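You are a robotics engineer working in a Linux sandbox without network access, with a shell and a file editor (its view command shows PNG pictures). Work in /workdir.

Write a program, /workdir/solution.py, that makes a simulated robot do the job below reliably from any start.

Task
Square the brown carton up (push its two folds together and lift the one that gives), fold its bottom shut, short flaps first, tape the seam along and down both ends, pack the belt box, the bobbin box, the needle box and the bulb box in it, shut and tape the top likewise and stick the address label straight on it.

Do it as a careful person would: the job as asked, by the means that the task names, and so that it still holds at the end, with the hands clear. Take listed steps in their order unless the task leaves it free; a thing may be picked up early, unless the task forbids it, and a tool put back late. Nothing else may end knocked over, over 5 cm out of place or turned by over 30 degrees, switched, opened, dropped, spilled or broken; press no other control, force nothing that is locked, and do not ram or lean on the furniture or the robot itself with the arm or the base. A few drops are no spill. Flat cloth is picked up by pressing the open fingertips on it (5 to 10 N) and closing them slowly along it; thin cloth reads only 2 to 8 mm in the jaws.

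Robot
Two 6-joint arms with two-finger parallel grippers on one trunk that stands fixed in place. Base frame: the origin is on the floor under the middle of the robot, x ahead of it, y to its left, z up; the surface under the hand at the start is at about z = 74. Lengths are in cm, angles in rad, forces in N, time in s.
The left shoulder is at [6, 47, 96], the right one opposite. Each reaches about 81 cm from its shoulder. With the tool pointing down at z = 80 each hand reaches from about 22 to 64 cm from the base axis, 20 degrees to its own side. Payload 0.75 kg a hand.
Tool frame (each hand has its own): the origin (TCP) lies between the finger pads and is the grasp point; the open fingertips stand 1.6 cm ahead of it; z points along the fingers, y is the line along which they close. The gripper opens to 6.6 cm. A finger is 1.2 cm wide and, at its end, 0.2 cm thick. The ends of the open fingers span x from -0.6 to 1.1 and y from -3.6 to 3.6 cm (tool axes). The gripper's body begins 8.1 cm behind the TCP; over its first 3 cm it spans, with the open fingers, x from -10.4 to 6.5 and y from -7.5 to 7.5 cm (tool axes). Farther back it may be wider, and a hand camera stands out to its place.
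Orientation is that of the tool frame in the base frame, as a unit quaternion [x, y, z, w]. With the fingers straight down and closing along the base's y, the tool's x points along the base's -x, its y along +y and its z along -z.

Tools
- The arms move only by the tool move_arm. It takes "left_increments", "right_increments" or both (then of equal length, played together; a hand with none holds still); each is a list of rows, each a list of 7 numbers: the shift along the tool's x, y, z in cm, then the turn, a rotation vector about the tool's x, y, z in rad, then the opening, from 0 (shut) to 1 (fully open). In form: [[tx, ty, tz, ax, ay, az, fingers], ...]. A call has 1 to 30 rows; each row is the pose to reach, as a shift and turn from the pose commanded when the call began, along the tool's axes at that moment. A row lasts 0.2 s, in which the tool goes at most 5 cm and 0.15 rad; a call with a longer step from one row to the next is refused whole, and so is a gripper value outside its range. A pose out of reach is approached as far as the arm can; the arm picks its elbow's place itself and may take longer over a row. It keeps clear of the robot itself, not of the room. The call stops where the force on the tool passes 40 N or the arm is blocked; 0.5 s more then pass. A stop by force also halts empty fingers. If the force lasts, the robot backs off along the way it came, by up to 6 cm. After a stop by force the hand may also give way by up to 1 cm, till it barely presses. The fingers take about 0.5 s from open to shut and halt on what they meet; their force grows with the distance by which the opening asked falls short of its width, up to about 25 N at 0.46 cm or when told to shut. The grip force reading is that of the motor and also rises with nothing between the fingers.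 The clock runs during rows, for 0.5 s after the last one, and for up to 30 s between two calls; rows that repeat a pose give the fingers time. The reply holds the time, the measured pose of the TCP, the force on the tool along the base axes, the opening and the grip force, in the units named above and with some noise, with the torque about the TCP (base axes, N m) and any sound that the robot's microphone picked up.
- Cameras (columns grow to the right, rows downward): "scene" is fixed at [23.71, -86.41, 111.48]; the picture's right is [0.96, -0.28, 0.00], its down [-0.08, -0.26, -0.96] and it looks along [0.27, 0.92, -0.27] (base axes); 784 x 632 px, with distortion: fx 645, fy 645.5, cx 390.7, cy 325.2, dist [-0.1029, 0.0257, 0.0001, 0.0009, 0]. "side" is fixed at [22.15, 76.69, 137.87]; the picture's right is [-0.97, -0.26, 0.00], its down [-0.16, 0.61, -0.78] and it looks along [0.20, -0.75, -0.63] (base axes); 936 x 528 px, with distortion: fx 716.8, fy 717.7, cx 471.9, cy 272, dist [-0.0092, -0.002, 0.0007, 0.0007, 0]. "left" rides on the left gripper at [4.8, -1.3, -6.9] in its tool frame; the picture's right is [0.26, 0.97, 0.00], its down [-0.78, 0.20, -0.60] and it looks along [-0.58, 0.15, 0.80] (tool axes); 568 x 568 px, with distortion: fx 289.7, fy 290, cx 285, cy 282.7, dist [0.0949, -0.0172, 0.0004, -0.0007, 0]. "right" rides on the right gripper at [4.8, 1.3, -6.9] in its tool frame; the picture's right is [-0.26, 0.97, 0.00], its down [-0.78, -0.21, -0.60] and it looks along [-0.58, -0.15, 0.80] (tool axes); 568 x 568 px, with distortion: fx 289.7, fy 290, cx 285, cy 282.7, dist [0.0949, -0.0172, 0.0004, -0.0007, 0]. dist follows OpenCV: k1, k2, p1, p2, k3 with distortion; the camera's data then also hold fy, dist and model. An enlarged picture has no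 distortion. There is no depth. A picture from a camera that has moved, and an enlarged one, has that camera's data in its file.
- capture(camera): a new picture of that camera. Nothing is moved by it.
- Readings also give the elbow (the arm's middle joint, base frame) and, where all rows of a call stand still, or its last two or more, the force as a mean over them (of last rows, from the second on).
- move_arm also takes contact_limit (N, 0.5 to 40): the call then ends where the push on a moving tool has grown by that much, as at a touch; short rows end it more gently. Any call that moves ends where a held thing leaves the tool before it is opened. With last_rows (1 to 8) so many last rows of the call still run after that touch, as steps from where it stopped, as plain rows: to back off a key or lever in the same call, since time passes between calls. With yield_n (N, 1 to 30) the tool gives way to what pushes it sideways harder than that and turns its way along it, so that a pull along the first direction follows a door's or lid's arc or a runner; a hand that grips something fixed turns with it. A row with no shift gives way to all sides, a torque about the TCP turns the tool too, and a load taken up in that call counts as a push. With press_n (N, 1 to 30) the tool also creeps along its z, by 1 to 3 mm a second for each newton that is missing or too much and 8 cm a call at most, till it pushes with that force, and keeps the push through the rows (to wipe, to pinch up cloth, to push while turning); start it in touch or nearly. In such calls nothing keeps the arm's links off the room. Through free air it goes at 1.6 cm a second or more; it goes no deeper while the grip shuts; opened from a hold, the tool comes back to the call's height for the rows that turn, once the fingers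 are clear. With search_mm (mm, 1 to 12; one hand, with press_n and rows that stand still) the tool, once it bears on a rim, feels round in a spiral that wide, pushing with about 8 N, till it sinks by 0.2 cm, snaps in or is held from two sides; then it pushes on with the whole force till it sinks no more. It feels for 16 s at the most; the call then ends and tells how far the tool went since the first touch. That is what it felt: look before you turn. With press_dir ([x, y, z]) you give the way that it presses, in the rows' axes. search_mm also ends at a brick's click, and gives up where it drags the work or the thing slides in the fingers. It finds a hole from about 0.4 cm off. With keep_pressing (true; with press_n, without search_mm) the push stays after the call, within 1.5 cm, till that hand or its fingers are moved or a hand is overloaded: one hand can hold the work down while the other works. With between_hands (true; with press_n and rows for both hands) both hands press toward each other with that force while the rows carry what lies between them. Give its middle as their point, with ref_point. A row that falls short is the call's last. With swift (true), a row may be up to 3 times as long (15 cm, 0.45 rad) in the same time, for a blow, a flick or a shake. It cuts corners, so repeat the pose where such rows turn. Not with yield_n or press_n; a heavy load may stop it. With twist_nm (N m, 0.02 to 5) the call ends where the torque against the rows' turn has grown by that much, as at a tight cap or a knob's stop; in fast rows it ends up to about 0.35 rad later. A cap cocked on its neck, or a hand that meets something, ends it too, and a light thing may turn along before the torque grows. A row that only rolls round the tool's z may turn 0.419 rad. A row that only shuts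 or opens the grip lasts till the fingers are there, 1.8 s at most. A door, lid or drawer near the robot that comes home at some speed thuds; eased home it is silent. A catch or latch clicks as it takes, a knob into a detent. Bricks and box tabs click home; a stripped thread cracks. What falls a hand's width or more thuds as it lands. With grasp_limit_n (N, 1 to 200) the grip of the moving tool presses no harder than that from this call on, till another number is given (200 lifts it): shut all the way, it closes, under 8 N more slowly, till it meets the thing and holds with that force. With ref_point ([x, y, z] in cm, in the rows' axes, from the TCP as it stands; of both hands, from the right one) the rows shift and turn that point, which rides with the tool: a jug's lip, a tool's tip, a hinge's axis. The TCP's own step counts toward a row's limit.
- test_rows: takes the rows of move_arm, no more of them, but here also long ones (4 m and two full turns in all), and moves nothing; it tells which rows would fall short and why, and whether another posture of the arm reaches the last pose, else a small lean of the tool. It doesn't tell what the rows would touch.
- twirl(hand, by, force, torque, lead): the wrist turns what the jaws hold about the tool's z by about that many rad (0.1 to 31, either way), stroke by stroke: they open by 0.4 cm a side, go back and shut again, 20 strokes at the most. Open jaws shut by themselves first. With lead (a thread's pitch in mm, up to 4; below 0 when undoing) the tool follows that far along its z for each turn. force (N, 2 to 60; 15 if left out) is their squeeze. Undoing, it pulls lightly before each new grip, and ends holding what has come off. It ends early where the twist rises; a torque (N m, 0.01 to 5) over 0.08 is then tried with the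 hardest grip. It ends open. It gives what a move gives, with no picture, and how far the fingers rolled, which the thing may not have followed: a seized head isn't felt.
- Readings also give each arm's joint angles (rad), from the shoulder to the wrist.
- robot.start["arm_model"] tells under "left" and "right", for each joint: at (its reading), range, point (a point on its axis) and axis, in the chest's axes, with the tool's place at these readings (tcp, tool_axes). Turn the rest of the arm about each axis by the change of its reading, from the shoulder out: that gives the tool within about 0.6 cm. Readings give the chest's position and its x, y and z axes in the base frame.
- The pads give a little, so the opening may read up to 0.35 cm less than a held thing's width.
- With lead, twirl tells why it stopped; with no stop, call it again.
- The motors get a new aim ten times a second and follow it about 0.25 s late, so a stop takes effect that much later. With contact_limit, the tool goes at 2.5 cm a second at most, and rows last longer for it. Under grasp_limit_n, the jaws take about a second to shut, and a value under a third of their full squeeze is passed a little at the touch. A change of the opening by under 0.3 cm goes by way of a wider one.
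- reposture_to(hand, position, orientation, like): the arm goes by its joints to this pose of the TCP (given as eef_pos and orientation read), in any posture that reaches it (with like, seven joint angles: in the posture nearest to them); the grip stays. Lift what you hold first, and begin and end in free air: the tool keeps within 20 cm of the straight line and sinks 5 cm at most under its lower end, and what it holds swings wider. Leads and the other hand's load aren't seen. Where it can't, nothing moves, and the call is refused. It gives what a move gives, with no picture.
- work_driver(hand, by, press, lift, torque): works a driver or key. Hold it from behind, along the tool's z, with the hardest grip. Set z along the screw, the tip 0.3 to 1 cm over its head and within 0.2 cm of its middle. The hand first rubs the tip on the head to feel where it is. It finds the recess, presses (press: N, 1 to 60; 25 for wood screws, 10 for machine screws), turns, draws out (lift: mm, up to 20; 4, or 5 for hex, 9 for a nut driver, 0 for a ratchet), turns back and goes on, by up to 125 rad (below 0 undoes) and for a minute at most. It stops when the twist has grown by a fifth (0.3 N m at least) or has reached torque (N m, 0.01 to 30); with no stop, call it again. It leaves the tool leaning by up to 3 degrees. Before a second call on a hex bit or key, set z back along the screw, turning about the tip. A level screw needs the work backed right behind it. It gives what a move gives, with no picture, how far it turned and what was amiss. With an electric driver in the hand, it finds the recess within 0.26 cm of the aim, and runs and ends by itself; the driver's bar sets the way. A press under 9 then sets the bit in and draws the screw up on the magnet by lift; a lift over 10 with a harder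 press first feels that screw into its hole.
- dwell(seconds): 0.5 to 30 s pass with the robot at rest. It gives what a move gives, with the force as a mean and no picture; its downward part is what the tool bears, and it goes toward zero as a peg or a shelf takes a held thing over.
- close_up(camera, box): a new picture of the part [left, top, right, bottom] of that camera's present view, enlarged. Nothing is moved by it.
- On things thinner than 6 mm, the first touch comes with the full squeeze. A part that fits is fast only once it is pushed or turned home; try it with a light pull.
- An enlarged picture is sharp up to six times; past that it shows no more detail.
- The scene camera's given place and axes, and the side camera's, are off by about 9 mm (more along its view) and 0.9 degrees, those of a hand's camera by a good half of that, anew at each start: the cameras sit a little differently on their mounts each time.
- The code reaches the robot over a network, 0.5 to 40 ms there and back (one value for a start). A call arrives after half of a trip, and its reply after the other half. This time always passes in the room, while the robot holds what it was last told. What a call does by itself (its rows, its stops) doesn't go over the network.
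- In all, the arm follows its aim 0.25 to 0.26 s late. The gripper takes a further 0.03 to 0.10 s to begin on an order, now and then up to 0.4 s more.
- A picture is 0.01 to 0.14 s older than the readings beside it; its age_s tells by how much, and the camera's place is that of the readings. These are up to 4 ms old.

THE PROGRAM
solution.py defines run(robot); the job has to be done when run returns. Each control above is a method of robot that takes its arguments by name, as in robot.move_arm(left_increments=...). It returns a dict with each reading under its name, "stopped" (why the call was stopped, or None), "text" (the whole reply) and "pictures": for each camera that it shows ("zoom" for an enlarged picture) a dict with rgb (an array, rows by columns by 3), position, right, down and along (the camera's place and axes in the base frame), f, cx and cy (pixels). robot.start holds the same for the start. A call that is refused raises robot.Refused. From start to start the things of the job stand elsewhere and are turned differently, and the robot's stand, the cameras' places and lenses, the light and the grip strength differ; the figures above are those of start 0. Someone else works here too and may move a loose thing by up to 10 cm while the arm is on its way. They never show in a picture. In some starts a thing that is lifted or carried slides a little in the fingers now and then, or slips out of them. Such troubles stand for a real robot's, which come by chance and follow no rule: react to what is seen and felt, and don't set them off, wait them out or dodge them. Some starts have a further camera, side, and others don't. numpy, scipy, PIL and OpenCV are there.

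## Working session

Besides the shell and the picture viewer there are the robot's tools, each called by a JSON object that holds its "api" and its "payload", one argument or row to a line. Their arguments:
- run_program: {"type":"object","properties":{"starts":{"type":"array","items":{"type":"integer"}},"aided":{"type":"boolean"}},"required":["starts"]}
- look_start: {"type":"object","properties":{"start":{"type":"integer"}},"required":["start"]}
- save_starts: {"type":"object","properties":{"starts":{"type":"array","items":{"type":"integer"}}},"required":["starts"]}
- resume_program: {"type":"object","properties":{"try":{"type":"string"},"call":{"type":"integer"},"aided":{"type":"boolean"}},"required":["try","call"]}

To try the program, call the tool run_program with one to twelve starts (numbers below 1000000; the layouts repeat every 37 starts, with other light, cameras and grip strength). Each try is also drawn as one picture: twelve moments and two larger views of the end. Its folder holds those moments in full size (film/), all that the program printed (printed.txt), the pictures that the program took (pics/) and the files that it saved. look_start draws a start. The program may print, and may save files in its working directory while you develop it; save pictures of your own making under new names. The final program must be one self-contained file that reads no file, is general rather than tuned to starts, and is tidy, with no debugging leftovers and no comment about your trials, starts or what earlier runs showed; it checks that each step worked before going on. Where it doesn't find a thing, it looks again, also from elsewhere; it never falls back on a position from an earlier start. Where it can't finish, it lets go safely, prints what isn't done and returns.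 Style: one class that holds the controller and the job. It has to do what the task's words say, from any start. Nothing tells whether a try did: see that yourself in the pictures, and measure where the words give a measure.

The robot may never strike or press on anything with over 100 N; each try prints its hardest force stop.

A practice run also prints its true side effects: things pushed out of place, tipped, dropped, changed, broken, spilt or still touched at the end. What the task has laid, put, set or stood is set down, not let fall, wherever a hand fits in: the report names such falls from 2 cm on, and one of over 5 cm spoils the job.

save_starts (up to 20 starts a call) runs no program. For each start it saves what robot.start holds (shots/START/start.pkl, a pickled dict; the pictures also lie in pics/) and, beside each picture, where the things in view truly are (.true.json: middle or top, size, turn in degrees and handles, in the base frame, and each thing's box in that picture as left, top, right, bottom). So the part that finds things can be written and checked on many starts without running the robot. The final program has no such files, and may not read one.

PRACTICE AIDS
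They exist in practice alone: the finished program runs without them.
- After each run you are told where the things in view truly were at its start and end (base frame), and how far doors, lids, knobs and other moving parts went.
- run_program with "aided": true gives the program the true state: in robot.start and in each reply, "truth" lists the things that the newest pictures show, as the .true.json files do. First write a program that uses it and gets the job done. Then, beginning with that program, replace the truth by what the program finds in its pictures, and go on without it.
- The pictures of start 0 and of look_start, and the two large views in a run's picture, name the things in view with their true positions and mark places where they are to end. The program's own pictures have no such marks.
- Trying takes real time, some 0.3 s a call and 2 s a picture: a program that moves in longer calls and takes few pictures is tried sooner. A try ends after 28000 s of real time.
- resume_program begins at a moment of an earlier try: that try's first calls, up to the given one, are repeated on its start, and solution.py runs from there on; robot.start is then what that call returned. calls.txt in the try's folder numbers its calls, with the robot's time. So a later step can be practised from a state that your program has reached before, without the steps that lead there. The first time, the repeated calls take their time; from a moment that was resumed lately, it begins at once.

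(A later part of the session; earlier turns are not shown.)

```bash
cd /workdir; cat lib/see.py
```

```text
from core import *
from scipy.ndimage import binary_fill_holes, map_coordinates

SHORT, LONG = 0, 1
OWN = {LEFT: 1, RIGHT: -1}
HALF = np.array([11.17, 7.67])
HINGE = (4.7, 5.1)
FLAP, BOARD, SLOT = 7.5, 0.35, 0.75
FLAT = 2.0
LABEL, LABEL_HEIGHT = np.array([11.4, 7.6]), 81.5
GUN_HEIGHT = 76.9
TRAY_FLOOR = 74.4
# colour, size and place on the tray
BOXES = {"belt box": ("green", (11, 5, 3), (10, 0)), "bobbin box": ("blue", (9.5, 4.5, 2.8), (1.5, -0.5)),
         "needle box": ("red", (7, 4, 2.4), (-8.5, 4.25)), "bulb box": ("yellow", (6.8, 3.4, 3.4), (-8.5, -4.25))}
# the hue's middle and half width in degrees, and the least saturation
COLOURS = {"brown": (31, 15, 0.28), "red": (0, 16, 0.42), "green": (145, 35, 0.25), "blue": (218, 22, 0.36), "yellow": (48, 10, 0.55),
           "orange": (30, 14, 0.53)}
CUBE = np.array([(x, y, z) for x in (-1, 1) for y in (-1, 1) for z in (-1, 1)], float)
CUBE_EDGES = np.array([(i, j) for i in range(8) for j in range(i) if np.abs(CUBE[i] - CUBE[j]).sum() == 2])


def frame(xy, azimuth, z=0.0):
    return pose([xy[0], xy[1], z], rot(Z * rad(azimuth)))


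def heading(T):
    return np.degrees(np.arctan2(T[1, 0], T[0, 0]))


def lean(azimuth, pitch, roll=0):
    """Tool axes that point toward an azimuth, pitch degrees below level; the housing is on top at roll 0."""
    return rot(Z * rad(azimuth)) @ rot(Y * rad(pitch + 90)) @ rot(Z * rad(roll))


def placed(T, solids):
    return {name: (T @ place, half) for name, (place, half) in solids.items()}


def corners(solids):
    return np.array([apply(T, CUBE * half) for T, half in solids.values()])


def disc(name, centre, radius, height):
    size = [2 * radius * np.cos(np.pi / 16), 2 * radius * np.sin(np.pi / 16), height]
    return {f"{name} {k}": block(centre, size, rot(Z * np.pi * k / 8)) for k in range(8)}


def carton_parts(upper=(0, 0), lower=0, skew=90):
    """Walls and flaps as blocks, about the sleeve's middle: x runs along the long walls and z toward the upper flaps.
    upper holds the angles of the short and the long ones, or of all four; the lower ones are straight at 0 and shut at 90."""
    d, h = 7.5 * np.cos(rad(skew)), 7.5 * np.sin(rad(skew))
    ring = np.array([[11 + d, -h, 0], [11 - d, h, 0], [-11 - d, h, 0], [-11 + d, -h, 0]])
    parts = {}
    for i, (a, b) in enumerate(zip(ring, np.roll(ring, -1, 0))):
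        kind, width = i % 2, np.linalg.norm(b - a)
        out = np.cross(b - a, Z) / width
        middle = (a + b + out * BOARD) / 2
        parts[f"carton wall {i}"] = block(middle, [width, BOARD, 2 * HINGE[kind]], axes(Z, out))
        for part, up, f in (("flap", Z, rad(upper[i % len(upper)])), ("foot", -Z, rad(lower))):
            along = up * np.cos(f) - out * np.sin(f)
            parts[f"carton {part} {i}"] = block(middle + up * HINGE[kind] + along * FLAP / 2, [width - SLOT, BOARD, FLAP],
                                                axes(along, out * np.cos(f) + up * np.sin(f)))
    return parts


def lying(skew):
    """The sleeve's frame where the carton lies on a long wall, from that wall's middle with x toward the top flaps."""
    return pose([0, -7.5 * np.cos(rad(skew)), TABLE + BOARD + 7.5 * np.sin(rad(skew))], np.c_[Y, Z, X])


def lying_carton(skew=FLAT, tilt=0):
    """tilt lifts the whole carton about its left fold."""
    return placed(turn_about(lying(skew), np.array([0, 11, TABLE]), -X * rad(tilt)), carton_parts(skew=skew))


def standing_carton(skew=90, upper=(0, 0), lower=0):
    """About the sleeve's middle; below a skew of 90 the sharp corners are at +x, +y and opposite."""
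    return carton_parts(upper, lower, 180 - skew)


def box_shape(name):
    size = BOXES[name][1]
    return {name: block([0, 0, TRAY_FLOOR + size[2] / 2 + 0.05], np.array(size) - 0.2)}


GUN_RED = {"gun handle": block([-9, 0, 0.15], [12.75, 1.8, 3]), **disc("gun core", [3.4, 2.65, 2.62], 3.71, 0.1)}
GUN_SOLIDS = {"gun handle": block([-9, 0, -0.5], [13, 2.4, 4.4]), **disc("gun roll", [3.4, 2.65, 0], 5.5, 5.8),
              "gun head": block([11.5, -1.4, 0], [7.5, 6.5, 5.8])}
GUN_BODY = {"gun handle": block([-9, 0, 0.05], [12.8, 1.95, 2.9]), **disc("gun roll", [3.4, 2.65, 0.15], 5.25, 4.85)}
FEEDER = {"feeder": block([2.4, 0, 77.7], [11, 11, 7.4])}
LABEL_SHAPE = {"label": block([0, 0, LABEL_HEIGHT], [*LABEL, 0.02])}


def project(view, points, T=None):
    T = view["pose"] if T is None else T
    p = (np.asarray(points, float) - T[:3, 3]) @ T[:3, :3]
    return p[..., :2] / np.maximum(p[..., 2:], 0.5) * view["focal"] + view["centre"]


def silhouette(view, bodies, T=None):
    """The mask that convex bodies, given by their corners, cover in a view."""
    mask = np.zeros(view["rgb"].shape[:2], np.uint8)
    for body in bodies:
        outline = np.round(np.clip(project(view, body, T), -3e4, 3e4) * 16).astype(np.int32)
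        cv2.fillConvexPoly(mask, cv2.convexHull(outline), 1, shift=4)
    return mask


def sample(image, uv, outside=0.0, order=1):
    return map_coordinates(image, [uv[..., 1], uv[..., 0]], order=order, cval=outside, output=np.float32)


def colour_map(view, colour):
    """How much each pixel looks like a colour, from 0 to 1."""
    if colour not in view:
        rgb = cv2.GaussianBlur(view["rgb"].astype(np.float32) / view["grey"], (0, 0), 0.8)
        hue, saturation, value = cv2.split(cv2.cvtColor(rgb, cv2.COLOR_RGB2HSV))
        if colour == "white":
            likeness = np.clip((rgb.min(2) - 0.7) / 0.6, 0, 1)
        elif colour == "red or orange":
            likeness = np.minimum(colour_map(view, "red") + colour_map(view, "orange"), 1)
        else:
            middle, width, least = COLOURS[colour]
            likeness = (np.clip((width - np.abs((hue - middle + 180) % 360 - 180)) / 6 + 0.5, 0, 1)
                        * np.clip((saturation * value / (value + 0.04) - least) / 0.2 + 0.5, 0, 1))
        if colour != "brown":
            solid = binary_fill_holes(cv2.morphologyEx(likeness, cv2.MORPH_CLOSE, np.ones((3, 3))) > 0.7)
            likeness = np.maximum(likeness, cv2.erode(solid.astype(np.uint8), np.ones((3, 3))))
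        view[colour] = (likeness * ~view["hidden"]).astype(np.float32)
    return view[colour]


def outline_matches(view, bodies, colour, reach, T=None):
    """Points on the outline of blocks, as edge and share along it, with the nearest border of the colour and its normal."""
    ends = project(view, bodies, T)[:, CUBE_EDGES].reshape(-1, 2, 2)
    lengths = np.linalg.norm(ends[:, 1] - ends[:, 0], axis=1)
    counts = np.minimum((lengths + 3) // 7, 30).astype(int)
    edge = np.repeat(np.arange(len(ends)), counts)
    share = (np.arange(len(edge)) - np.repeat(np.cumsum(counts) - counts, counts) + 0.5) / counts[edge]
    along = (ends[:, 1] - ends[:, 0])[edge]
    uv, normal = ends[edge, 0] + along * share[:, None], along[:, ::-1] * [1, -1] / lengths[edge, None]
    mask = cv2.morphologyEx(silhouette(view, bodies, T), cv2.MORPH_CLOSE, np.ones((7, 7), np.uint8))
    side = sample(mask, uv - normal * 1.6, 1, 0) - sample(mask, uv + normal * 1.6, 1, 0)
    keep = (side != 0) & (sample(view["hidden"], uv, 1, 0) == 0)
    edge, share, uv, normal = edge[keep], share[keep], uv[keep], normal[keep] * side[keep, None]
    steps = np.arange(-reach - 2, reach + 2.1, 0.5)
    rays = uv[:, None] + normal[:, None] * steps[:, None]
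    profile, blind = sample(colour_map(view, colour), rays), sample(view["hidden"], rays, 1, 0)
    fall = (profile[:, :-8] - profile[:, 8:]) * (1 - np.maximum(blind[:, :-8], blind[:, 8:]))
    best = (fall * (1 - 0.3 * np.abs(steps[4:-4]) / reach)).argmax(1)
    near = np.maximum(fall - 0.2, 0) * (np.abs(np.arange(fall.shape[1]) - best[:, None]) <= 6)
    found = fall[np.arange(len(best)), best] > 0.4
    border = uv + normal * (near @ steps[4:-4] / (near.sum(1) + 1e-9))[:, None]
    return edge[found], share[found], border[found], normal[found], len(found)


def fit_outline(views, shape, guess, spread, colour, cameras=None, reaches=(30, 16, 8, 4)):
    """Adjusts numbers till the outline of shape(numbers) lies on the colour's border in all views.
    A view may name its own "colour" and the "part" of the blocks that has it.
    Gives the numbers and, for each view, how many outline points agree and how many were in sight."""
    x = guess = np.array(guess, float)
    cameras = cameras or (lambda x: [view["pose"] for view in views])
    for reach in reaches:
        bodies = corners(shape(x))
        matches = [outline_matches(view, bodies[:view.get("part")], view.get("colour", colour), reach, T) for view, T in zip(views, cameras(x))]

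        def misses(x):
            ends = corners(shape(x))[:, CUBE_EDGES].reshape(-1, 2, 3)
            return [((project(view, ends[edge, 0] + (ends[edge, 1] - ends[edge, 0]) * share[:, None], T) - border) * normal).sum(1)
                    for view, T, (edge, share, border, normal, _) in zip(views, cameras(x), matches)]

        miss = np.concatenate(misses(x))
        slope = np.array([(np.concatenate(misses(x + d)) - miss) / 1e-3 for d in np.diag(spread) * 1e-3]).T
        step, scale = np.zeros(len(x)), reach / 4
        for attempt in range(8):
            weight = 1 / (1 + ((miss + slope @ step) / (scale * max(4 - attempt, 1))) ** 2) / (3 * scale) ** 2
            step = -np.linalg.solve((slope.T * weight) @ slope + np.eye(len(x)), (slope.T * weight) @ miss + (x - guess) / spread)
        x = x + step * spread
    return x, np.array([((np.abs(miss) < 3.5).sum(), match[4]) for miss, match in zip(misses(x), matches)])


def likely_places(views, solids, colour, guess, leeway, count=3):
    """The places (x, y, azimuth) within a leeway of the guess where a shape covers most of the colour."""
    bodies = corners(solids)
    middles = bodies.mean(1, keepdims=True)
    points = np.concatenate([middles + (bodies - middles) * s for s in (0.45, 0.85)], 1).reshape(-1, 3)
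    points = np.unique(points.round(), axis=0) if len(points) > 100 else points
    size = np.ptp(points[:, :2], axis=0).max()
    steps = np.array([size / 16 + 0.4, size / 16 + 0.4, 4 + 80 / size])
    places = np.stack(np.meshgrid(*[g + np.arange(-(r // d), r // d + 1) * d for g, r, d in zip(guess, leeway, steps)]), -1).reshape(-1, 3)
    spots = points @ spin(2, -rad(places[:, 2])) + (places * [1, 1, 0])[:, None]
    scores = sum(sample((colour_map(view, colour) - 0.5) * ~view["hidden"], project(view, spots), 0, 0).sum(1) for view in views)
    best = []
    for place in places[np.argsort(-scores)[:400]]:
        if len(best) < count and all(np.abs((place - other) / steps).max() > 2.5 for other in best):
            best.append(place)
    return best


def locate(views, shape, colour, guess, leeway, least=0.55):
    """Where a thing stands on the table: x, y, azimuth and the further numbers that its shape takes; None if it is not seen."""
    def solids(x):
        return placed(frame(x[:2], x[2]), shape(*x[3:]))

    fits = [fit_outline(views, solids, [*place, *guess[3:]], [2, 2, 8, *leeway[3:]], colour, reaches=(40, 24, 14, 8, 5))
            for place in likely_places(views, shape(*guess[3:]), colour, guess[:3], leeway[:3])]
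    x, tally = max(fits, key=lambda fit: fit[1].sum(0) @ [2, -1])
    agree, seen = tally.sum(0)
    TRACE.append((colour, x, tally))
    return x if agree > max(least * seen, 12) else None


TRACE = []


class Eyes(Arms):
    def __init__(self, robot):
        super().__init__(robot)
        self.grey, self.places = {}, {}
        self.scene_error = np.eye(4)

    def develop(self, camera, picture):
        """A picture without distortion, with its camera's pose and the parts that the robot hides."""
        focal, centre = np.array([picture["f"], picture.get("fy", picture["f"])]), np.array([picture["cx"], picture["cy"]])
        lens = np.array([[focal[0], 0, centre[0]], [0, focal[1], centre[1]], [0, 0, 1]]), np.array(picture.get("dist", np.zeros(5)), float)
        view = {"camera": camera, "rgb": cv2.undistort(picture["rgb"], *lens), "focal": focal, "centre": centre}
        hidden = (cv2.undistort(np.full(picture["rgb"].shape[:2], 255, np.uint8), *lens) < 255).astype(np.uint8)
        if camera in HANDS:
            view["joints"] = self.joints(camera) - self.offset[camera]
            view["pose"] = self.at(camera) @ self.mount[camera]
            points = hand_spheres(self.gap(camera) / FULL_GAP)[:40, :3]
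            fingers = points[0::4].tolist() + points[1::4].tolist(), points[2::4].tolist() + points[3::4].tolist()
            hidden |= cv2.dilate(silhouette(view, fingers, self.mount[camera]), cv2.getStructuringElement(cv2.MORPH_ELLIPSE, (31, 31)))
        else:
            view["pose"] = self.scene_error @ camera_pose(picture)
        for h in set(HANDS) - {camera}:
            hand, (elbow, wrist) = self.body(h, self.joints(h))[0][0], self.chain(h, self.joints(h))[:2]
            limbs = [np.r_[a + CUBE * 3.2, b + CUBE * 3.2] for a, b in ((self.shoulder[h], elbow), (elbow, wrist), (wrist, hand[98]))]
            limbs += [np.concatenate([part + d for d in CUBE * 0.5]) for part in (hand[:40], hand[40:80], hand[80:98])]
            hidden |= silhouette(view, [limb for limb in limbs if apply(inv(view["pose"]), limb)[:, 2].min() > 1])
        view["hidden"] = cv2.dilate(hidden, np.ones((5, 5), np.uint8)) > 0
        if camera not in self.grey:
            spots = project(view, np.array(grid(np.arange(29, 62, 1.5), np.arange(-50, 45, 1.5), (TABLE,)))[:, :3]).round().astype(int)
            spots = spots[sample(view["hidden"], spots, 1, 0) == 0]
            seen = view["rgb"][spots[:, 1], spots[:, 0]].astype(np.float32)
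            seen = seen[(np.ptp(seen, axis=1) < 0.24 * seen.max(1)) & (seen.max(1) > 70)]
            if len(seen) > 40:
                self.grey[camera] = np.median(seen, 0)
        view["grey"] = self.grey.get(camera, np.full(3, 150, np.float32))
        return view

    def look(self, camera):
        return self.develop(camera, self.call("capture", camera=camera)["pictures"][camera])

    def vantages(self, h, target, distance, count=1500):
        """Free postures from which a hand's camera sees a point from about that far, beside its fingers."""
        pitch, azimuth, roll, tilt, reach = self.rng.uniform([35, 0, 0, 14, 0.85], [90, 360, 360, 24, 1.2], (count, 5)).T
        R = spin(2, rad(azimuth)) @ spin(1, rad(pitch + 90)) @ spin(2, rad(roll))
        eyes = np.tile(np.eye(4), (count, 1, 1))
        eyes[:, :3, 3], eyes[:, :3, :3] = target - R[:, :, 2] * (reach * distance)[:, None], R @ spin(0, -rad(tilt))
        Q = self.ik(h, eyes @ inv(self.mount[h]))
        Q = Q[self.leeway(h, Q) > 0.15]
        return Q[self.clearance(h, Q, opening=1) > 3] if len(Q) else Q

    def look_from(self, h, target, distance=28, besides=()):
        """A picture of a point from the nearest vantage that is not close to one of the earlier views."""
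        Q = self.vantages(h, np.asarray(target, float), distance)
        if not len(Q):
            return self.look("scene")
        eyes = np.array([apply(self.fk(h, q), self.mount[h][:3, 3]) for q in Q])
        crowding = sum(np.maximum(15 - np.linalg.norm(eyes - view["pose"][:3, 3], axis=1), 0) for view in besides)
        self.travel(h, Q[np.argmin(np.abs(Q - self.aim[h]).sum(1) + crowding)], opening=1)
        return self.look(h)

    def find(self, name, h, shape, colour, guess, leeway, views, least=0.55):
        """Locates a thing in the given views; where that fails, the hand looks for it from elsewhere."""
        views = list(views)
        for attempt in range(4):
            x = locate(views[-3:] if attempt else views, shape, colour, guess, leeway, least)
            if x is not None:
                self.places[name] = x
                return x
            leeway = [max(leeway[0], 12), max(leeway[1], 12), max(leeway[2], 30), *leeway[3:]]
            views += [self.look("scene"), self.look_from(h, [*guess[:2], TABLE + 4], 34, views)]
        raise Stuck(f"the {name} was not found")

    def park(self, h):
        self.travel(h, tip([33, 36 * OWN[h], 103], lean(-25 * OWN[h], 70)), opening=1)

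    def calibration_views(self, h, target, count=10):
        Q = self.vantages(h, target, 33, 4000)
        chosen, weights = [self.aim[h]], np.array([2, 2, 2, 1, 1, 0.6])
        for k in range(count):
            chosen.append(Q[np.argmax(np.min([np.linalg.norm((Q - q) * weights, axis=1) for q in chosen], 0))])
        views, chosen = [], chosen[1:]
        while chosen:
            self.travel(h, chosen.pop(int(np.argmin([np.abs(q - self.aim[h]).sum() for q in chosen]))))
            views.append(self.look(h))
        self.park(h)
        return views

    def calibrate(self):
        """Finds the joints' and the cameras' errors from many views of the flat carton, and gives those views."""
        scene = self.look("scene")
        rough = likely_places([scene], lying_carton(), "brown", (45, 0, 0), (14, 22, 25))[0]
        target = apply(frame(rough[:2], rough[2]), [0, -7.5, TABLE + 1])
        self.solids["unseen"] = block([52, 0, TABLE], [56, 150, 18])
        self.solids["card"] = block([rough[0] + 32, rough[1] + 5, TABLE], [32, 56, 56])
        for h in HANDS:
            self.park(h)
        for attempt in range(3):
            before = self.look("scene")
            views = [view for h in HANDS for view in self.calibration_views(h, target)] + [self.look("scene")]

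            def mounts(x):
                return {camera: T @ pose(e[:3], rot(e[3:])) for (camera, T), e in zip(given.items(), x[3:21].reshape(3, 6))}

            def cameras(x):
                mount, offset = mounts(x), dict(zip(HANDS, x[21:].reshape(2, 6)))
                return [self.fk(h, view["joints"] + offset[h]) @ mount[h] if h in HANDS else mount[h] for view in views for h in [view["camera"]]]

            given = {LEFT: self.mount[LEFT], RIGHT: self.mount[RIGHT], "scene": scene["pose"]}
            rough = likely_places(views, lying_carton(), "brown", rough, (13, 13, 15))[0]
            spread = np.r_[3, 3, 5, np.tile(np.r_[0.35, 0.35, 0.6, rad([0.5] * 3)], 2), 0.7, 0.7, 1.2, rad([0.9] * 3),
                           np.tile(rad([1.2, 1, 1, 2, 3, 3]), 2)]
            x, tally = fit_outline(views, lambda x: placed(frame(x[:2], x[2]), lying_carton()), np.r_[rough, np.zeros(30)], spread,
                                   "brown", cameras, (45, 30, 30, 16, 8, 4, 4))
            TRACE.append(("calibration", x, tally))
            if np.mean(tally[:, 0] > 0.6 * tally[:, 1]) > 0.85:
                break
        else:
            raise Stuck("the flat carton could not be measured")
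        for view, T in zip(views, cameras(x)):
            view["pose"] = T
        self.mount, self.offset = mounts(x), dict(zip(HANDS, x[21:].reshape(2, 6)))
        self.scene_error = self.mount.pop("scene") @ inv(given["scene"])
        for h in HANDS:
            self.aim[h] = self.aim[h] + self.offset[h]
        self.places["carton"] = np.r_[x[:3], FLAT]
        return views

    def forget(self, prefix):
        self.solids = {name: solid for name, solid in self.solids.items() if not name.startswith(prefix)}

    def note(self, prefix, T, solids):
        self.forget(prefix)
        self.solids.update(placed(T, solids))

    def find_box(self, name, views, guess, leeway):
        x = self.find(name, LEFT, lambda: box_shape(name), BOXES[name][0], guess, leeway, views)
        self.note(name, frame(x[:2], x[2]), box_shape(name))
        return frame(x[:2], x[2], TRAY_FLOOR + BOXES[name][1][2] / 2)

    def find_gun(self, views, guess, leeway):
        x = self.find("tape gun", RIGHT, lambda: placed(pose(Z * GUN_HEIGHT), GUN_RED), "red", guess, leeway, views)
        G = frame(x[:2], x[2], GUN_HEIGHT)
        self.note("gun", G, GUN_SOLIDS)
        return G

    def find_label(self, views, guess, leeway):
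        x = self.find("address label", RIGHT, lambda: LABEL_SHAPE, "white", guess, leeway, views)
        self.note("feeder", frame(x[:2], x[2]), {**FEEDER, "feeder's label": LABEL_SHAPE["label"]})
        return frame(x[:2], x[2], LABEL_HEIGHT)

    def survey(self):
        """Finds everything on the table and notes it as solids."""
        views = self.calibrate()
        x, y, azimuth = self.places["carton"][:3]
        self.solids["card"] = block([x + 34, y + 6, TABLE], [32, 44, 56])

        def sights(h, target):
            nearest = sorted((view for view in views if not sample(view["hidden"], project(view, [target]), 1, 0)[0]),
                             key=lambda view: np.linalg.norm(view["pose"][:3, 3] - target))
            return nearest[:3] + [self.look_from(h, target, 34), views[-1]]

        seen = sights(LEFT, np.array([x - 1, y + 27, TABLE + 3]))
        boxes = np.array([self.find_box(name, seen, (x - 1, y + 27, 0), (22, 16, 90))[:2, 3] for name in BOXES]) @ [1, 1j]
        places = np.array([place for _, _, place in BOXES.values()]) @ [1, 1j]
        trays = [(boxes[i] - places[i] * turn / abs(turn), turn / abs(turn))
                 for i in range(4) for j in range(i) for turn in [(boxes[i] - boxes[j]) / (places[i] - places[j])]]
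        centre, turn = min(trays, key=lambda tray: np.abs(tray[0] + tray[1] * places - boxes).sum())
        self.solids["tray"] = block([centre.real, centre.imag, TABLE], [30.5, 20.5, 2.6], rot(Z * np.angle(turn)))
        self.park(LEFT)
        self.find_gun(sights(RIGHT, np.array([x - 2, y - 42, TABLE + 3])), (x - 2, y - 44, 0), (14, 16, 40))
        self.find_label(sights(RIGHT, np.array([x + 21, y - 27, LABEL_HEIGHT])), (x + 21, y - 27, 0), (12, 14, 35))
        self.forget("unseen")
        self.note("carton", frame((x, y), azimuth), lying_carton())
```

```bash
cd /workdir; sed -n 1,290p lib/job.py
```

```text
from see import *

LEDGE = -HINGE[LONG] - FLAP
UPSIDE_DOWN, UPRIGHT = 86.6, 79.3
BENT, ROOF = 133, 54
SHORT_STEPS = (0, 15, 30, 45, 60, 75, 90, 105, 120, 135, 145, 155)
TOP, END = 5.3, 11.35
ROLLER, ROLLER_RADIUS = np.array([13.7, -3.2, 0.1]), 1.2
GUN_SPHERES = np.array([(-13.5, 0, 0, 2), (-10, 0, 0, 2), (3.4, 2.65, 0, 6), (13.7, -3.2, 1.5, 1.7), (13.7, -3.2, -1.5, 1.7), (10.5, -1.2, 0, 3)])
GUN_GRIP = tip([-6.2, 0, -2.3], axes(-Z + X * 0.05, -Y))
GUN_SAG = 49
GUN_HELD = inv(tip([-5.7, 0, -1.7], axes(-Z * np.cos(rad(GUN_SAG)) + X * np.sin(rad(GUN_SAG)), -Y)))
TAPE_WAY = [(-15.5, -3, -20), (-12.5, -6, -20), (-12.5, 0, -20), (-10, 1.2, 0), (0, 1.2, 20), (10, 1.2, 45), (12.5, -1, 58), (12.5, -6.5, 60),
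            (13, -8, 30), (19, -8, 30), (19, 5, 30)]


def nearby(centre, *steps):
    """Places on a grid round a centre, the nearest first; an angle of 3 degrees counts like 1 cm."""
    moves = np.stack(np.meshgrid(*steps), -1).reshape(-1, 3)
    return [frame(p[:2], p[2]) for p in centre + moves[np.argsort(np.linalg.norm(moves / [1, 1, 3], axis=1), kind="stable")]]


def at_fold(h, skew, tilt, roll=1, gap=0.0, drop=0.5):
    """The fingers' flank against the lying carton's left or right fold."""
    s, f = OWN[h], rad(skew)
    point = np.array([0, s * (11.7 + gap), TABLE + 0.2]) + (h == RIGHT) * np.array([0, -15 * np.cos(f), 15 * np.sin(f) - drop])
    return tip(point, axes(-Z - Y * s * np.tan(rad(tilt)), X * s * roll))


def lower_tip(T):
    return np.array([0, -3.4 * np.sign(T[2, 1]), TIP])


def under_fold(skew, tilt, along, roll, gap=0.0):
    """The lower one of the open fingers under the lying carton's right fold."""
    f = rad(skew)
    return tip([along, -10.8 - 15 * np.cos(f) - gap, TABLE + 15 * np.sin(f)], axes(-Z + Y * np.tan(rad(tilt)), Y * roll), -3.4 * roll)


def on_ledge(pitch, slant, roll, back=0.0, height=BOARD):
    """The lower one of the open fingers at the strip of the lower layer that sticks out at the flat carton's near edge."""
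    R = rot(-X * rad(slant)) @ axes(X * np.cos(rad(pitch)) - Z * np.sin(rad(pitch)), Z * roll)
    return tip([LEDGE - back, -1.5, TABLE + height], R, -3.4 * roll)


def flap(kind, sign, angle):
    """The frame in the middle of an upper flap's hinge: x along it, y out of the outer face, z toward the free edge."""
    n, f = np.eye(3)[kind] * sign, rad(angle)
    return pose(n * HALF[kind] + Z * HINGE[kind], axes(Z * np.cos(f) - n * np.sin(f), n * np.cos(f) + Z * np.sin(f)))


def on_short_flap(h, angle, slant, gap=0.3):
    s = OWN[h]
    inward = np.interp(angle, [0, 90, 150], [20, 25, 0] if h == LEFT else [5, 8, 0])
    slant, across = np.interp(angle, [0, 150], [10, slant]), np.interp(angle, [90, 150], [0, (slant - 4) / 6])
    point = apply(flap(SHORT, s, angle), [0, gap, np.interp(angle, [0, 90, 135], [6.3, 5, 4])])
    return tip(point + Y * s * across, axes(-Z - X * s * np.tan(rad(inward)) + Y * s * np.tan(rad(slant)), -X * s))


def on_long_flap(h, K, angle, gap=0.3):
    point = apply(K @ flap(LONG, -OWN[h], angle), [0, gap, np.interp(angle, [0, 90], [6.3, 5])])
    return tip(point, lean(-90, np.interp(angle, [0, 90], [30, 38])) if h == LEFT else lean(90, 40))


def on_top(K, along, across, height=0.0):
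    return tip(apply(K, [along, across, TOP + height]), lean(-90, 38))


def astride(K, height, pitch, turn):
    """The open left fingers on both sides of the seam, pointing along it to its far end."""
    return K @ tip([3, 0, TOP + height], lean(180 + turn, pitch))


def gun_at(along, height, angle):
    """The gun in the carton's frame, its roller at a point over the seam; the angle leans its handle forward."""
    x, y = rot(Y * rad(angle)) @ -Z, rot(Y * rad(angle)) @ -X
    R = np.c_[x, y, np.cross(x, y)]
    return pose([along, 0, TOP + height] - R @ ROLLER, R)


def gun_spheres(held):
    return np.c_[apply(held, GUN_SPHERES[:, :3]), GUN_SPHERES[:, 3]]


class Job(Eyes):
    level, feet = UPSIDE_DOWN, 0

    def stages(self):
        return [self.survey, self.loosen, self.squeeze, self.stand_up, self.square_up, self.to_work,
                self.fold_short_flaps, self.fold_long_flaps, self.take_gun, self.hold_flaps, self.tape]

    # ---- choosing places and ways

    def room_for(self, solids):
        """How far the carton, given as blocks, stays from the other things."""
        others = [solid for name, solid in self.solids.items() if not name.startswith(("carton", "table"))]
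        points = np.concatenate([apply(T, np.array(grid((-1, -0.5, 0, 0.5, 1), (0,), (-1, 1)))[:, :3] * half) for T, half in solids.values()])
        return min(block_distances(points, others).min(), block_distances(corners(dict(enumerate(others))), solids.values()).min())

    def around(self, T, solids):
        """The known solids with the carton elsewhere."""
        return {**{name: solid for name, solid in self.solids.items() if not name.startswith("carton")}, **placed(T, solids)}

    def pick_way(self, h, T, ways, carton=None, **options):
        """The roomiest of some ways that are given in the frame T, and its room."""
        solids = self.solids if carton is None else self.around(T, carton)
        return self.best(ways, lambda way: self.rate(h, T @ np.array(way), solids=solids, **options))

    def line_up(self, T, choose, find, openings):
        """Brings hands to the start of their ways at a thing and looks again, till the thing is where it was expected."""
        for attempt in range(4):
            ways = {h: way for h in openings for way, room in [choose(h, T)] if room > -1}
            if len(ways) < len(openings):
                raise Stuck("the hands have no room to work")
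            for h, way in ways.items():
                self.travel(h, T @ way[0], opening=openings[h], margin=1.5)
            self.settle(*ways)
            expected, T = T, find()
            if span(expected, T, 1.5, 0.1) < 1:
                return T, ways
        raise Stuck("a thing does not stay in its place")

    def glances(self, *hands):
        return [self.look("scene")] + [self.look(h) for h in hands if self.gap(h) > 3.5]

    # ---- squaring up

    def find_lying(self, skew=None, hands=HANDS, leeway=(12, 12, 20, 8, 0.01)):
        guess = np.r_[self.places["carton"][:3], self.places["carton"][3] if skew is None else skew, 0]
        x = self.find("carton", RIGHT, lying_carton, "brown", guess, leeway, self.glances(*hands))
        self.note("carton", frame(x[:2], x[2]), lying_carton(*x[3:]))
        return frame(x[:2], x[2])

    def expect_carton(self, T, *shape):
        self.places["carton"] = np.r_[T[:2, 3], heading(T), shape]

    def fold_way(self, h, L):
        ways = [[shift(at_fold(h, FLAT, tilt, roll, gap), Z * z) for z in (4, 0)]
                for roll in (-OWN[h], OWN[h]) for tilt in ((17, 10) if h == LEFT else (25, 21, 17)) for gap in (1.2, 0.7, 0.3)]
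        return self.pick_way(h, L, ways, ignore=("arm", "carton", "table"), opening=0.7)

    def ledge_way(self, L):
        ways = [[on_ledge(pitch, slant, roll, *at) for at in ((2, 3.5), (2, 0), (-0.5, BOARD))]
                for pitch in (38, 44) for slant in (0, 15, 30) for roll in (1, -1)]
        return self.pick_way(LEFT, L, ways, ignore=("arm", "carton"), touch=("table",), opening=1)

    def hook_way(self, L):
        ways = [[shift(under_fold(0, tilt, along, roll, 1.4), Z * z) for z in (4, 0)]
                + [under_fold(skew, tilt + skew, along, roll) for skew in (0, 7, 14, 20)]
                for tilt in (32, 27, 22) for along in (0, -3, 3) for roll in (1, -1)]
        return self.pick_way(RIGHT, L, ways, ignore=("arm", "carton", "table"), opening=1)

    def push(self, h, T, force, point=(0, 0, TIP)):
        return self.loaded(h, T, np.asarray(force, float), point)

    def between_folds(self, h, L, way, force, skew=FLAT, extra=-3 * Z):
        """The pose at which a hand, that came by this way, presses on its fold of the lying carton."""
        R = way[0][:3, :3]
        roll = np.sign(R[0, 1]) * OWN[h]
        tilt = np.interp(skew, [25, 70], [np.degrees(np.arccos(-R[2, 2])), 26 if h == RIGHT or roll < 0 else 38])
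        T = L @ at_fold(h, skew, tilt, roll, 0, np.interp(skew, [20, 70], [0.5, 1.7]))
        return self.push(h, shift(T, Z * np.interp(skew, [50, 62], [0, 1.2 * (h == LEFT)])), -OWN[h] * force * L[:3, 1] + extra)

    def clamp(self, force):
        """Slides the fingertips over the table against both folds of the flat carton; gives its place and their ways."""
        for attempt in range(3):
            x = self.places["carton"]
            L, ways = self.line_up(frame(x[:2], x[2]), self.fold_way, self.find_lying, {LEFT: 0.7, RIGHT: 0.7})
            self.move(**{h: [L @ ways[h][0], self.push(h, L @ ways[h][1], -4 * Z)] for h in HANDS}, speed=4, hold=1)
            self.move(**{h: [self.between_folds(h, L, ways[h], f) for f in (4, force)] for h in HANDS}, speed=3, hold=1)
            self.mark("clamp")
            self.say("tips apart", self.tips_apart())
            if self.tips_apart() > 37.3:
                return L, ways
            self.unclamp(L, ways)
        raise Stuck("the fingers slip over the carton's folds")

    def unclamp(self, L, ways):
        self.move(**{h: [self.between_folds(h, L, ways[h], 0), L @ ways[h][1], L @ ways[h][0]] for h in HANDS})

    def tips_apart(self):
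        return np.linalg.norm(self.tip_at(LEFT) - self.tip_at(RIGHT))

    def make_room(self):
        """Slides the flat carton to where the hands have room to open it."""
        ratings = (lambda L: self.ledge_way(L)[1], lambda L: self.room_for(placed(L, lying_carton())) - 0.3,
                   lambda L: self.room_for(placed(L, lying_carton(16))) - 0.3, lambda L: self.hook_way(L)[1] + 0.4,
                   lambda L: self.fold_way(RIGHT, L)[1] + 0.4, lambda L: self.fold_way(LEFT, L)[1] + 0.6)
        for attempt in range(3):
            x = self.places["carton"]
            goal, room = self.best(nearby(x[:3], np.arange(-4, 10), np.arange(-6, 5, 1.5), np.arange(-20, 17, 4)), *ratings, enough=0.9)
            self.say("place", x[:3], goal[:2, 3], heading(goal), room)
            if self.best([frame(x[:2], x[2])], *ratings)[1] > room - 0.5:
                break
            L, ways = self.clamp(6)
            drag = 2 * (goal - L)[:3, 3] / max(np.linalg.norm((goal - L)[:3, 3]), 0.5) - 2 * Z
            self.move(**{h: [self.between_folds(h, blend(L, goal, s), ways[h], 6, extra=drag) for s in (0, 0.5, 1)] for h in HANDS}, speed=5, hold=1)
            self.mark("slid")
            self.unclamp(goal, ways)
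            self.expect_carton(goal, FLAT)
            self.find_lying()
        return frame(self.places["carton"][:2], self.places["carton"][2])

    def pin_ledge(self, L, way):
        """Feels the table's height, slides the left fingertip onto the ledge and presses it down; tells whether it is there."""
        above, table, ledge = L @ np.array(way)
        blade, ahead = lower_tip(table), L[:3, 0]
        self.move(left=[above, self.push(LEFT, table, -4 * Z, blade)], speed=4, hold=1)
        floor = apply(self.at(LEFT), blade)[2]
        level = shift(table, Z * (floor - TABLE + 0.65))
        self.move(left=[level, shift(level, ahead * 0.6)], speed=3)
        self.creep(LEFT, *(shift(level, ahead * d) for d in (1.2, 1.8, 3.0)))
        self.mark("edge")
        self.move(left=self.push(LEFT, shift(self.at(LEFT), -Z * 0.3), ahead * 1.5 - Z * 11, blade), speed=3, hold=1)
        self.mark("pin")
        self.say("floor", floor, "pin", apply(self.at(LEFT), blade)[2] - floor)
        return apply(self.at(LEFT), blade)[2] - floor < 0.6

    def loosen(self):
        """Eases the creases: a left fingertip holds the lower layer down while the right fold is lifted."""
        for attempt in range(4):
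            L, ways = self.line_up(self.make_room(), lambda h, L: self.ledge_way(L) if h == LEFT else self.hook_way(L),
                                   self.find_lying, {LEFT: 1.0, RIGHT: 1.0})
            hook, pinned = L @ np.array(ways[RIGHT]), self.pin_ledge(L, ways[LEFT])
            if pinned:
                arc = [self.push(RIGHT, T, L[:3, 1] * 5 + Z * up, lower_tip(T)) for T, up in zip(hook[2:], (-3, 1, 1, 1))]
                self.move(right=[hook[0], self.push(RIGHT, hook[1], -2 * Z), arc[0]], speed=4, hold=1)
                self.move(right=arc[1:], speed=4, hold=1)
                self.mark("lift")
                self.call("dwell", seconds=10)
                self.move(right=[*hook[-2:0:-1], hook[0]], speed=6)
            self.move(left=[shift(self.at(LEFT), Z * 0.4), shift(self.at(LEFT), Z * 0.6 - L[:3, 0] * 1.5), L @ ways[LEFT][0]], speed=4)
            self.find_lying(FLAT + 1)
            if pinned:
                return
        raise Stuck("the carton's creases could not be eased")

    def squeeze(self):
        """Pushes the two folds together and lifts the right one; tells whether the carton opened."""
        L, ways = self.clamp(12)

        def go(*steps):
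            self.move(**{h: [self.between_folds(h, L, ways[h], force, skew, Z * (skew < 50) * (2 if h == RIGHT else -3))
                             for skew, force in steps] for h in HANDS}, speed=4, hold=1)

        go((12, 12), (22, 12), (32, 11), (45, 8))
        self.mark("45")
        self.say("tips apart", self.tips_apart())
        if not 33 < self.tips_apart() < 36.3:
            go((30, 8), (15, 8), (FLAT, 4))
            self.unclamp(L, ways)
            self.find_lying(leeway=(8, 8, 20, 12, 0.01))
            return False
        go((54, 6), (62, 4), (70, 3), (82, 2))
        self.mark("80")
        self.call("dwell", seconds=20)
        self.move(right=[self.between_folds(RIGHT, L, ways[RIGHT], 0, skew, 0) for skew in (70, 55, 40)])
        self.move(left=[shift(self.at(LEFT), L[:3, 1] * 0.8 + Z * z) for z in (1, 5)], right=L @ at_fold(RIGHT, 45, 22, 1, 4, 0))
        self.find_lying(40, leeway=(6, 6, 15, 15, 0.01))
        self.mark("rest")
        return self.places["carton"][3] > 27

    # ---- the standing carton

    def carton(self):
        return frame(self.places["carton"][:2], self.places["carton"][2], self.level)

    def find_standing(self, K=None, upper=(0, 0), skew=90, doubt=2, reach=12):
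        """Looks for the standing carton near a pose; doubt is how many degrees its skew may be off."""
        def shape(skew, *upper):
            return placed(pose(Z * self.level), standing_carton(skew, upper, self.feet))

        K = self.carton() if K is None else K
        x = self.find("carton", RIGHT, shape, "brown", np.r_[K[:2, 3], heading(K), skew, np.resize(upper, 4)],
                      (reach, reach, 20, doubt, 8, 8, 8, 8), self.glances(*HANDS))
        self.note("carton", frame(x[:2], x[2]), shape(*x[3:]))
        self.say("standing", x)
        return self.carton()

    def tipping_way(self, h, L, K, skew):
        """A hand pinches the lying carton's upper flap and tips the carton up into the pose K."""
        parts, way = carton_parts(skew=skew), []
        for s, lift in zip((0, 0.17, 0.33, 0.5, 0.67, 0.83, 1, 1), (0, 1, 2.5, 3.5, 3.5, 2.8, 1.8, -0.3)):
            T = blend(L @ lying(skew), K @ pose(np.zeros(3), rot(X * np.pi)), s)
            way.append(shift(T, Z * (TABLE + lift - corners(placed(T, parts))[..., 2].min())))

        def grip(u, azimuth, pitch, roll, depth=3):
            return tip([u, 7.5 * np.sin(rad(skew)) + BOARD / 2, LEDGE + depth], axes([np.tan(rad(azimuth)), -np.tan(rad(pitch)), 1], Y * roll))

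        ways = [[way[0] @ grip(u, azimuth, pitch, roll, -2.5)] + [T @ grip(u, azimuth, max(pitch - 2 * k, 5), roll) for k, T in enumerate(way)]
```

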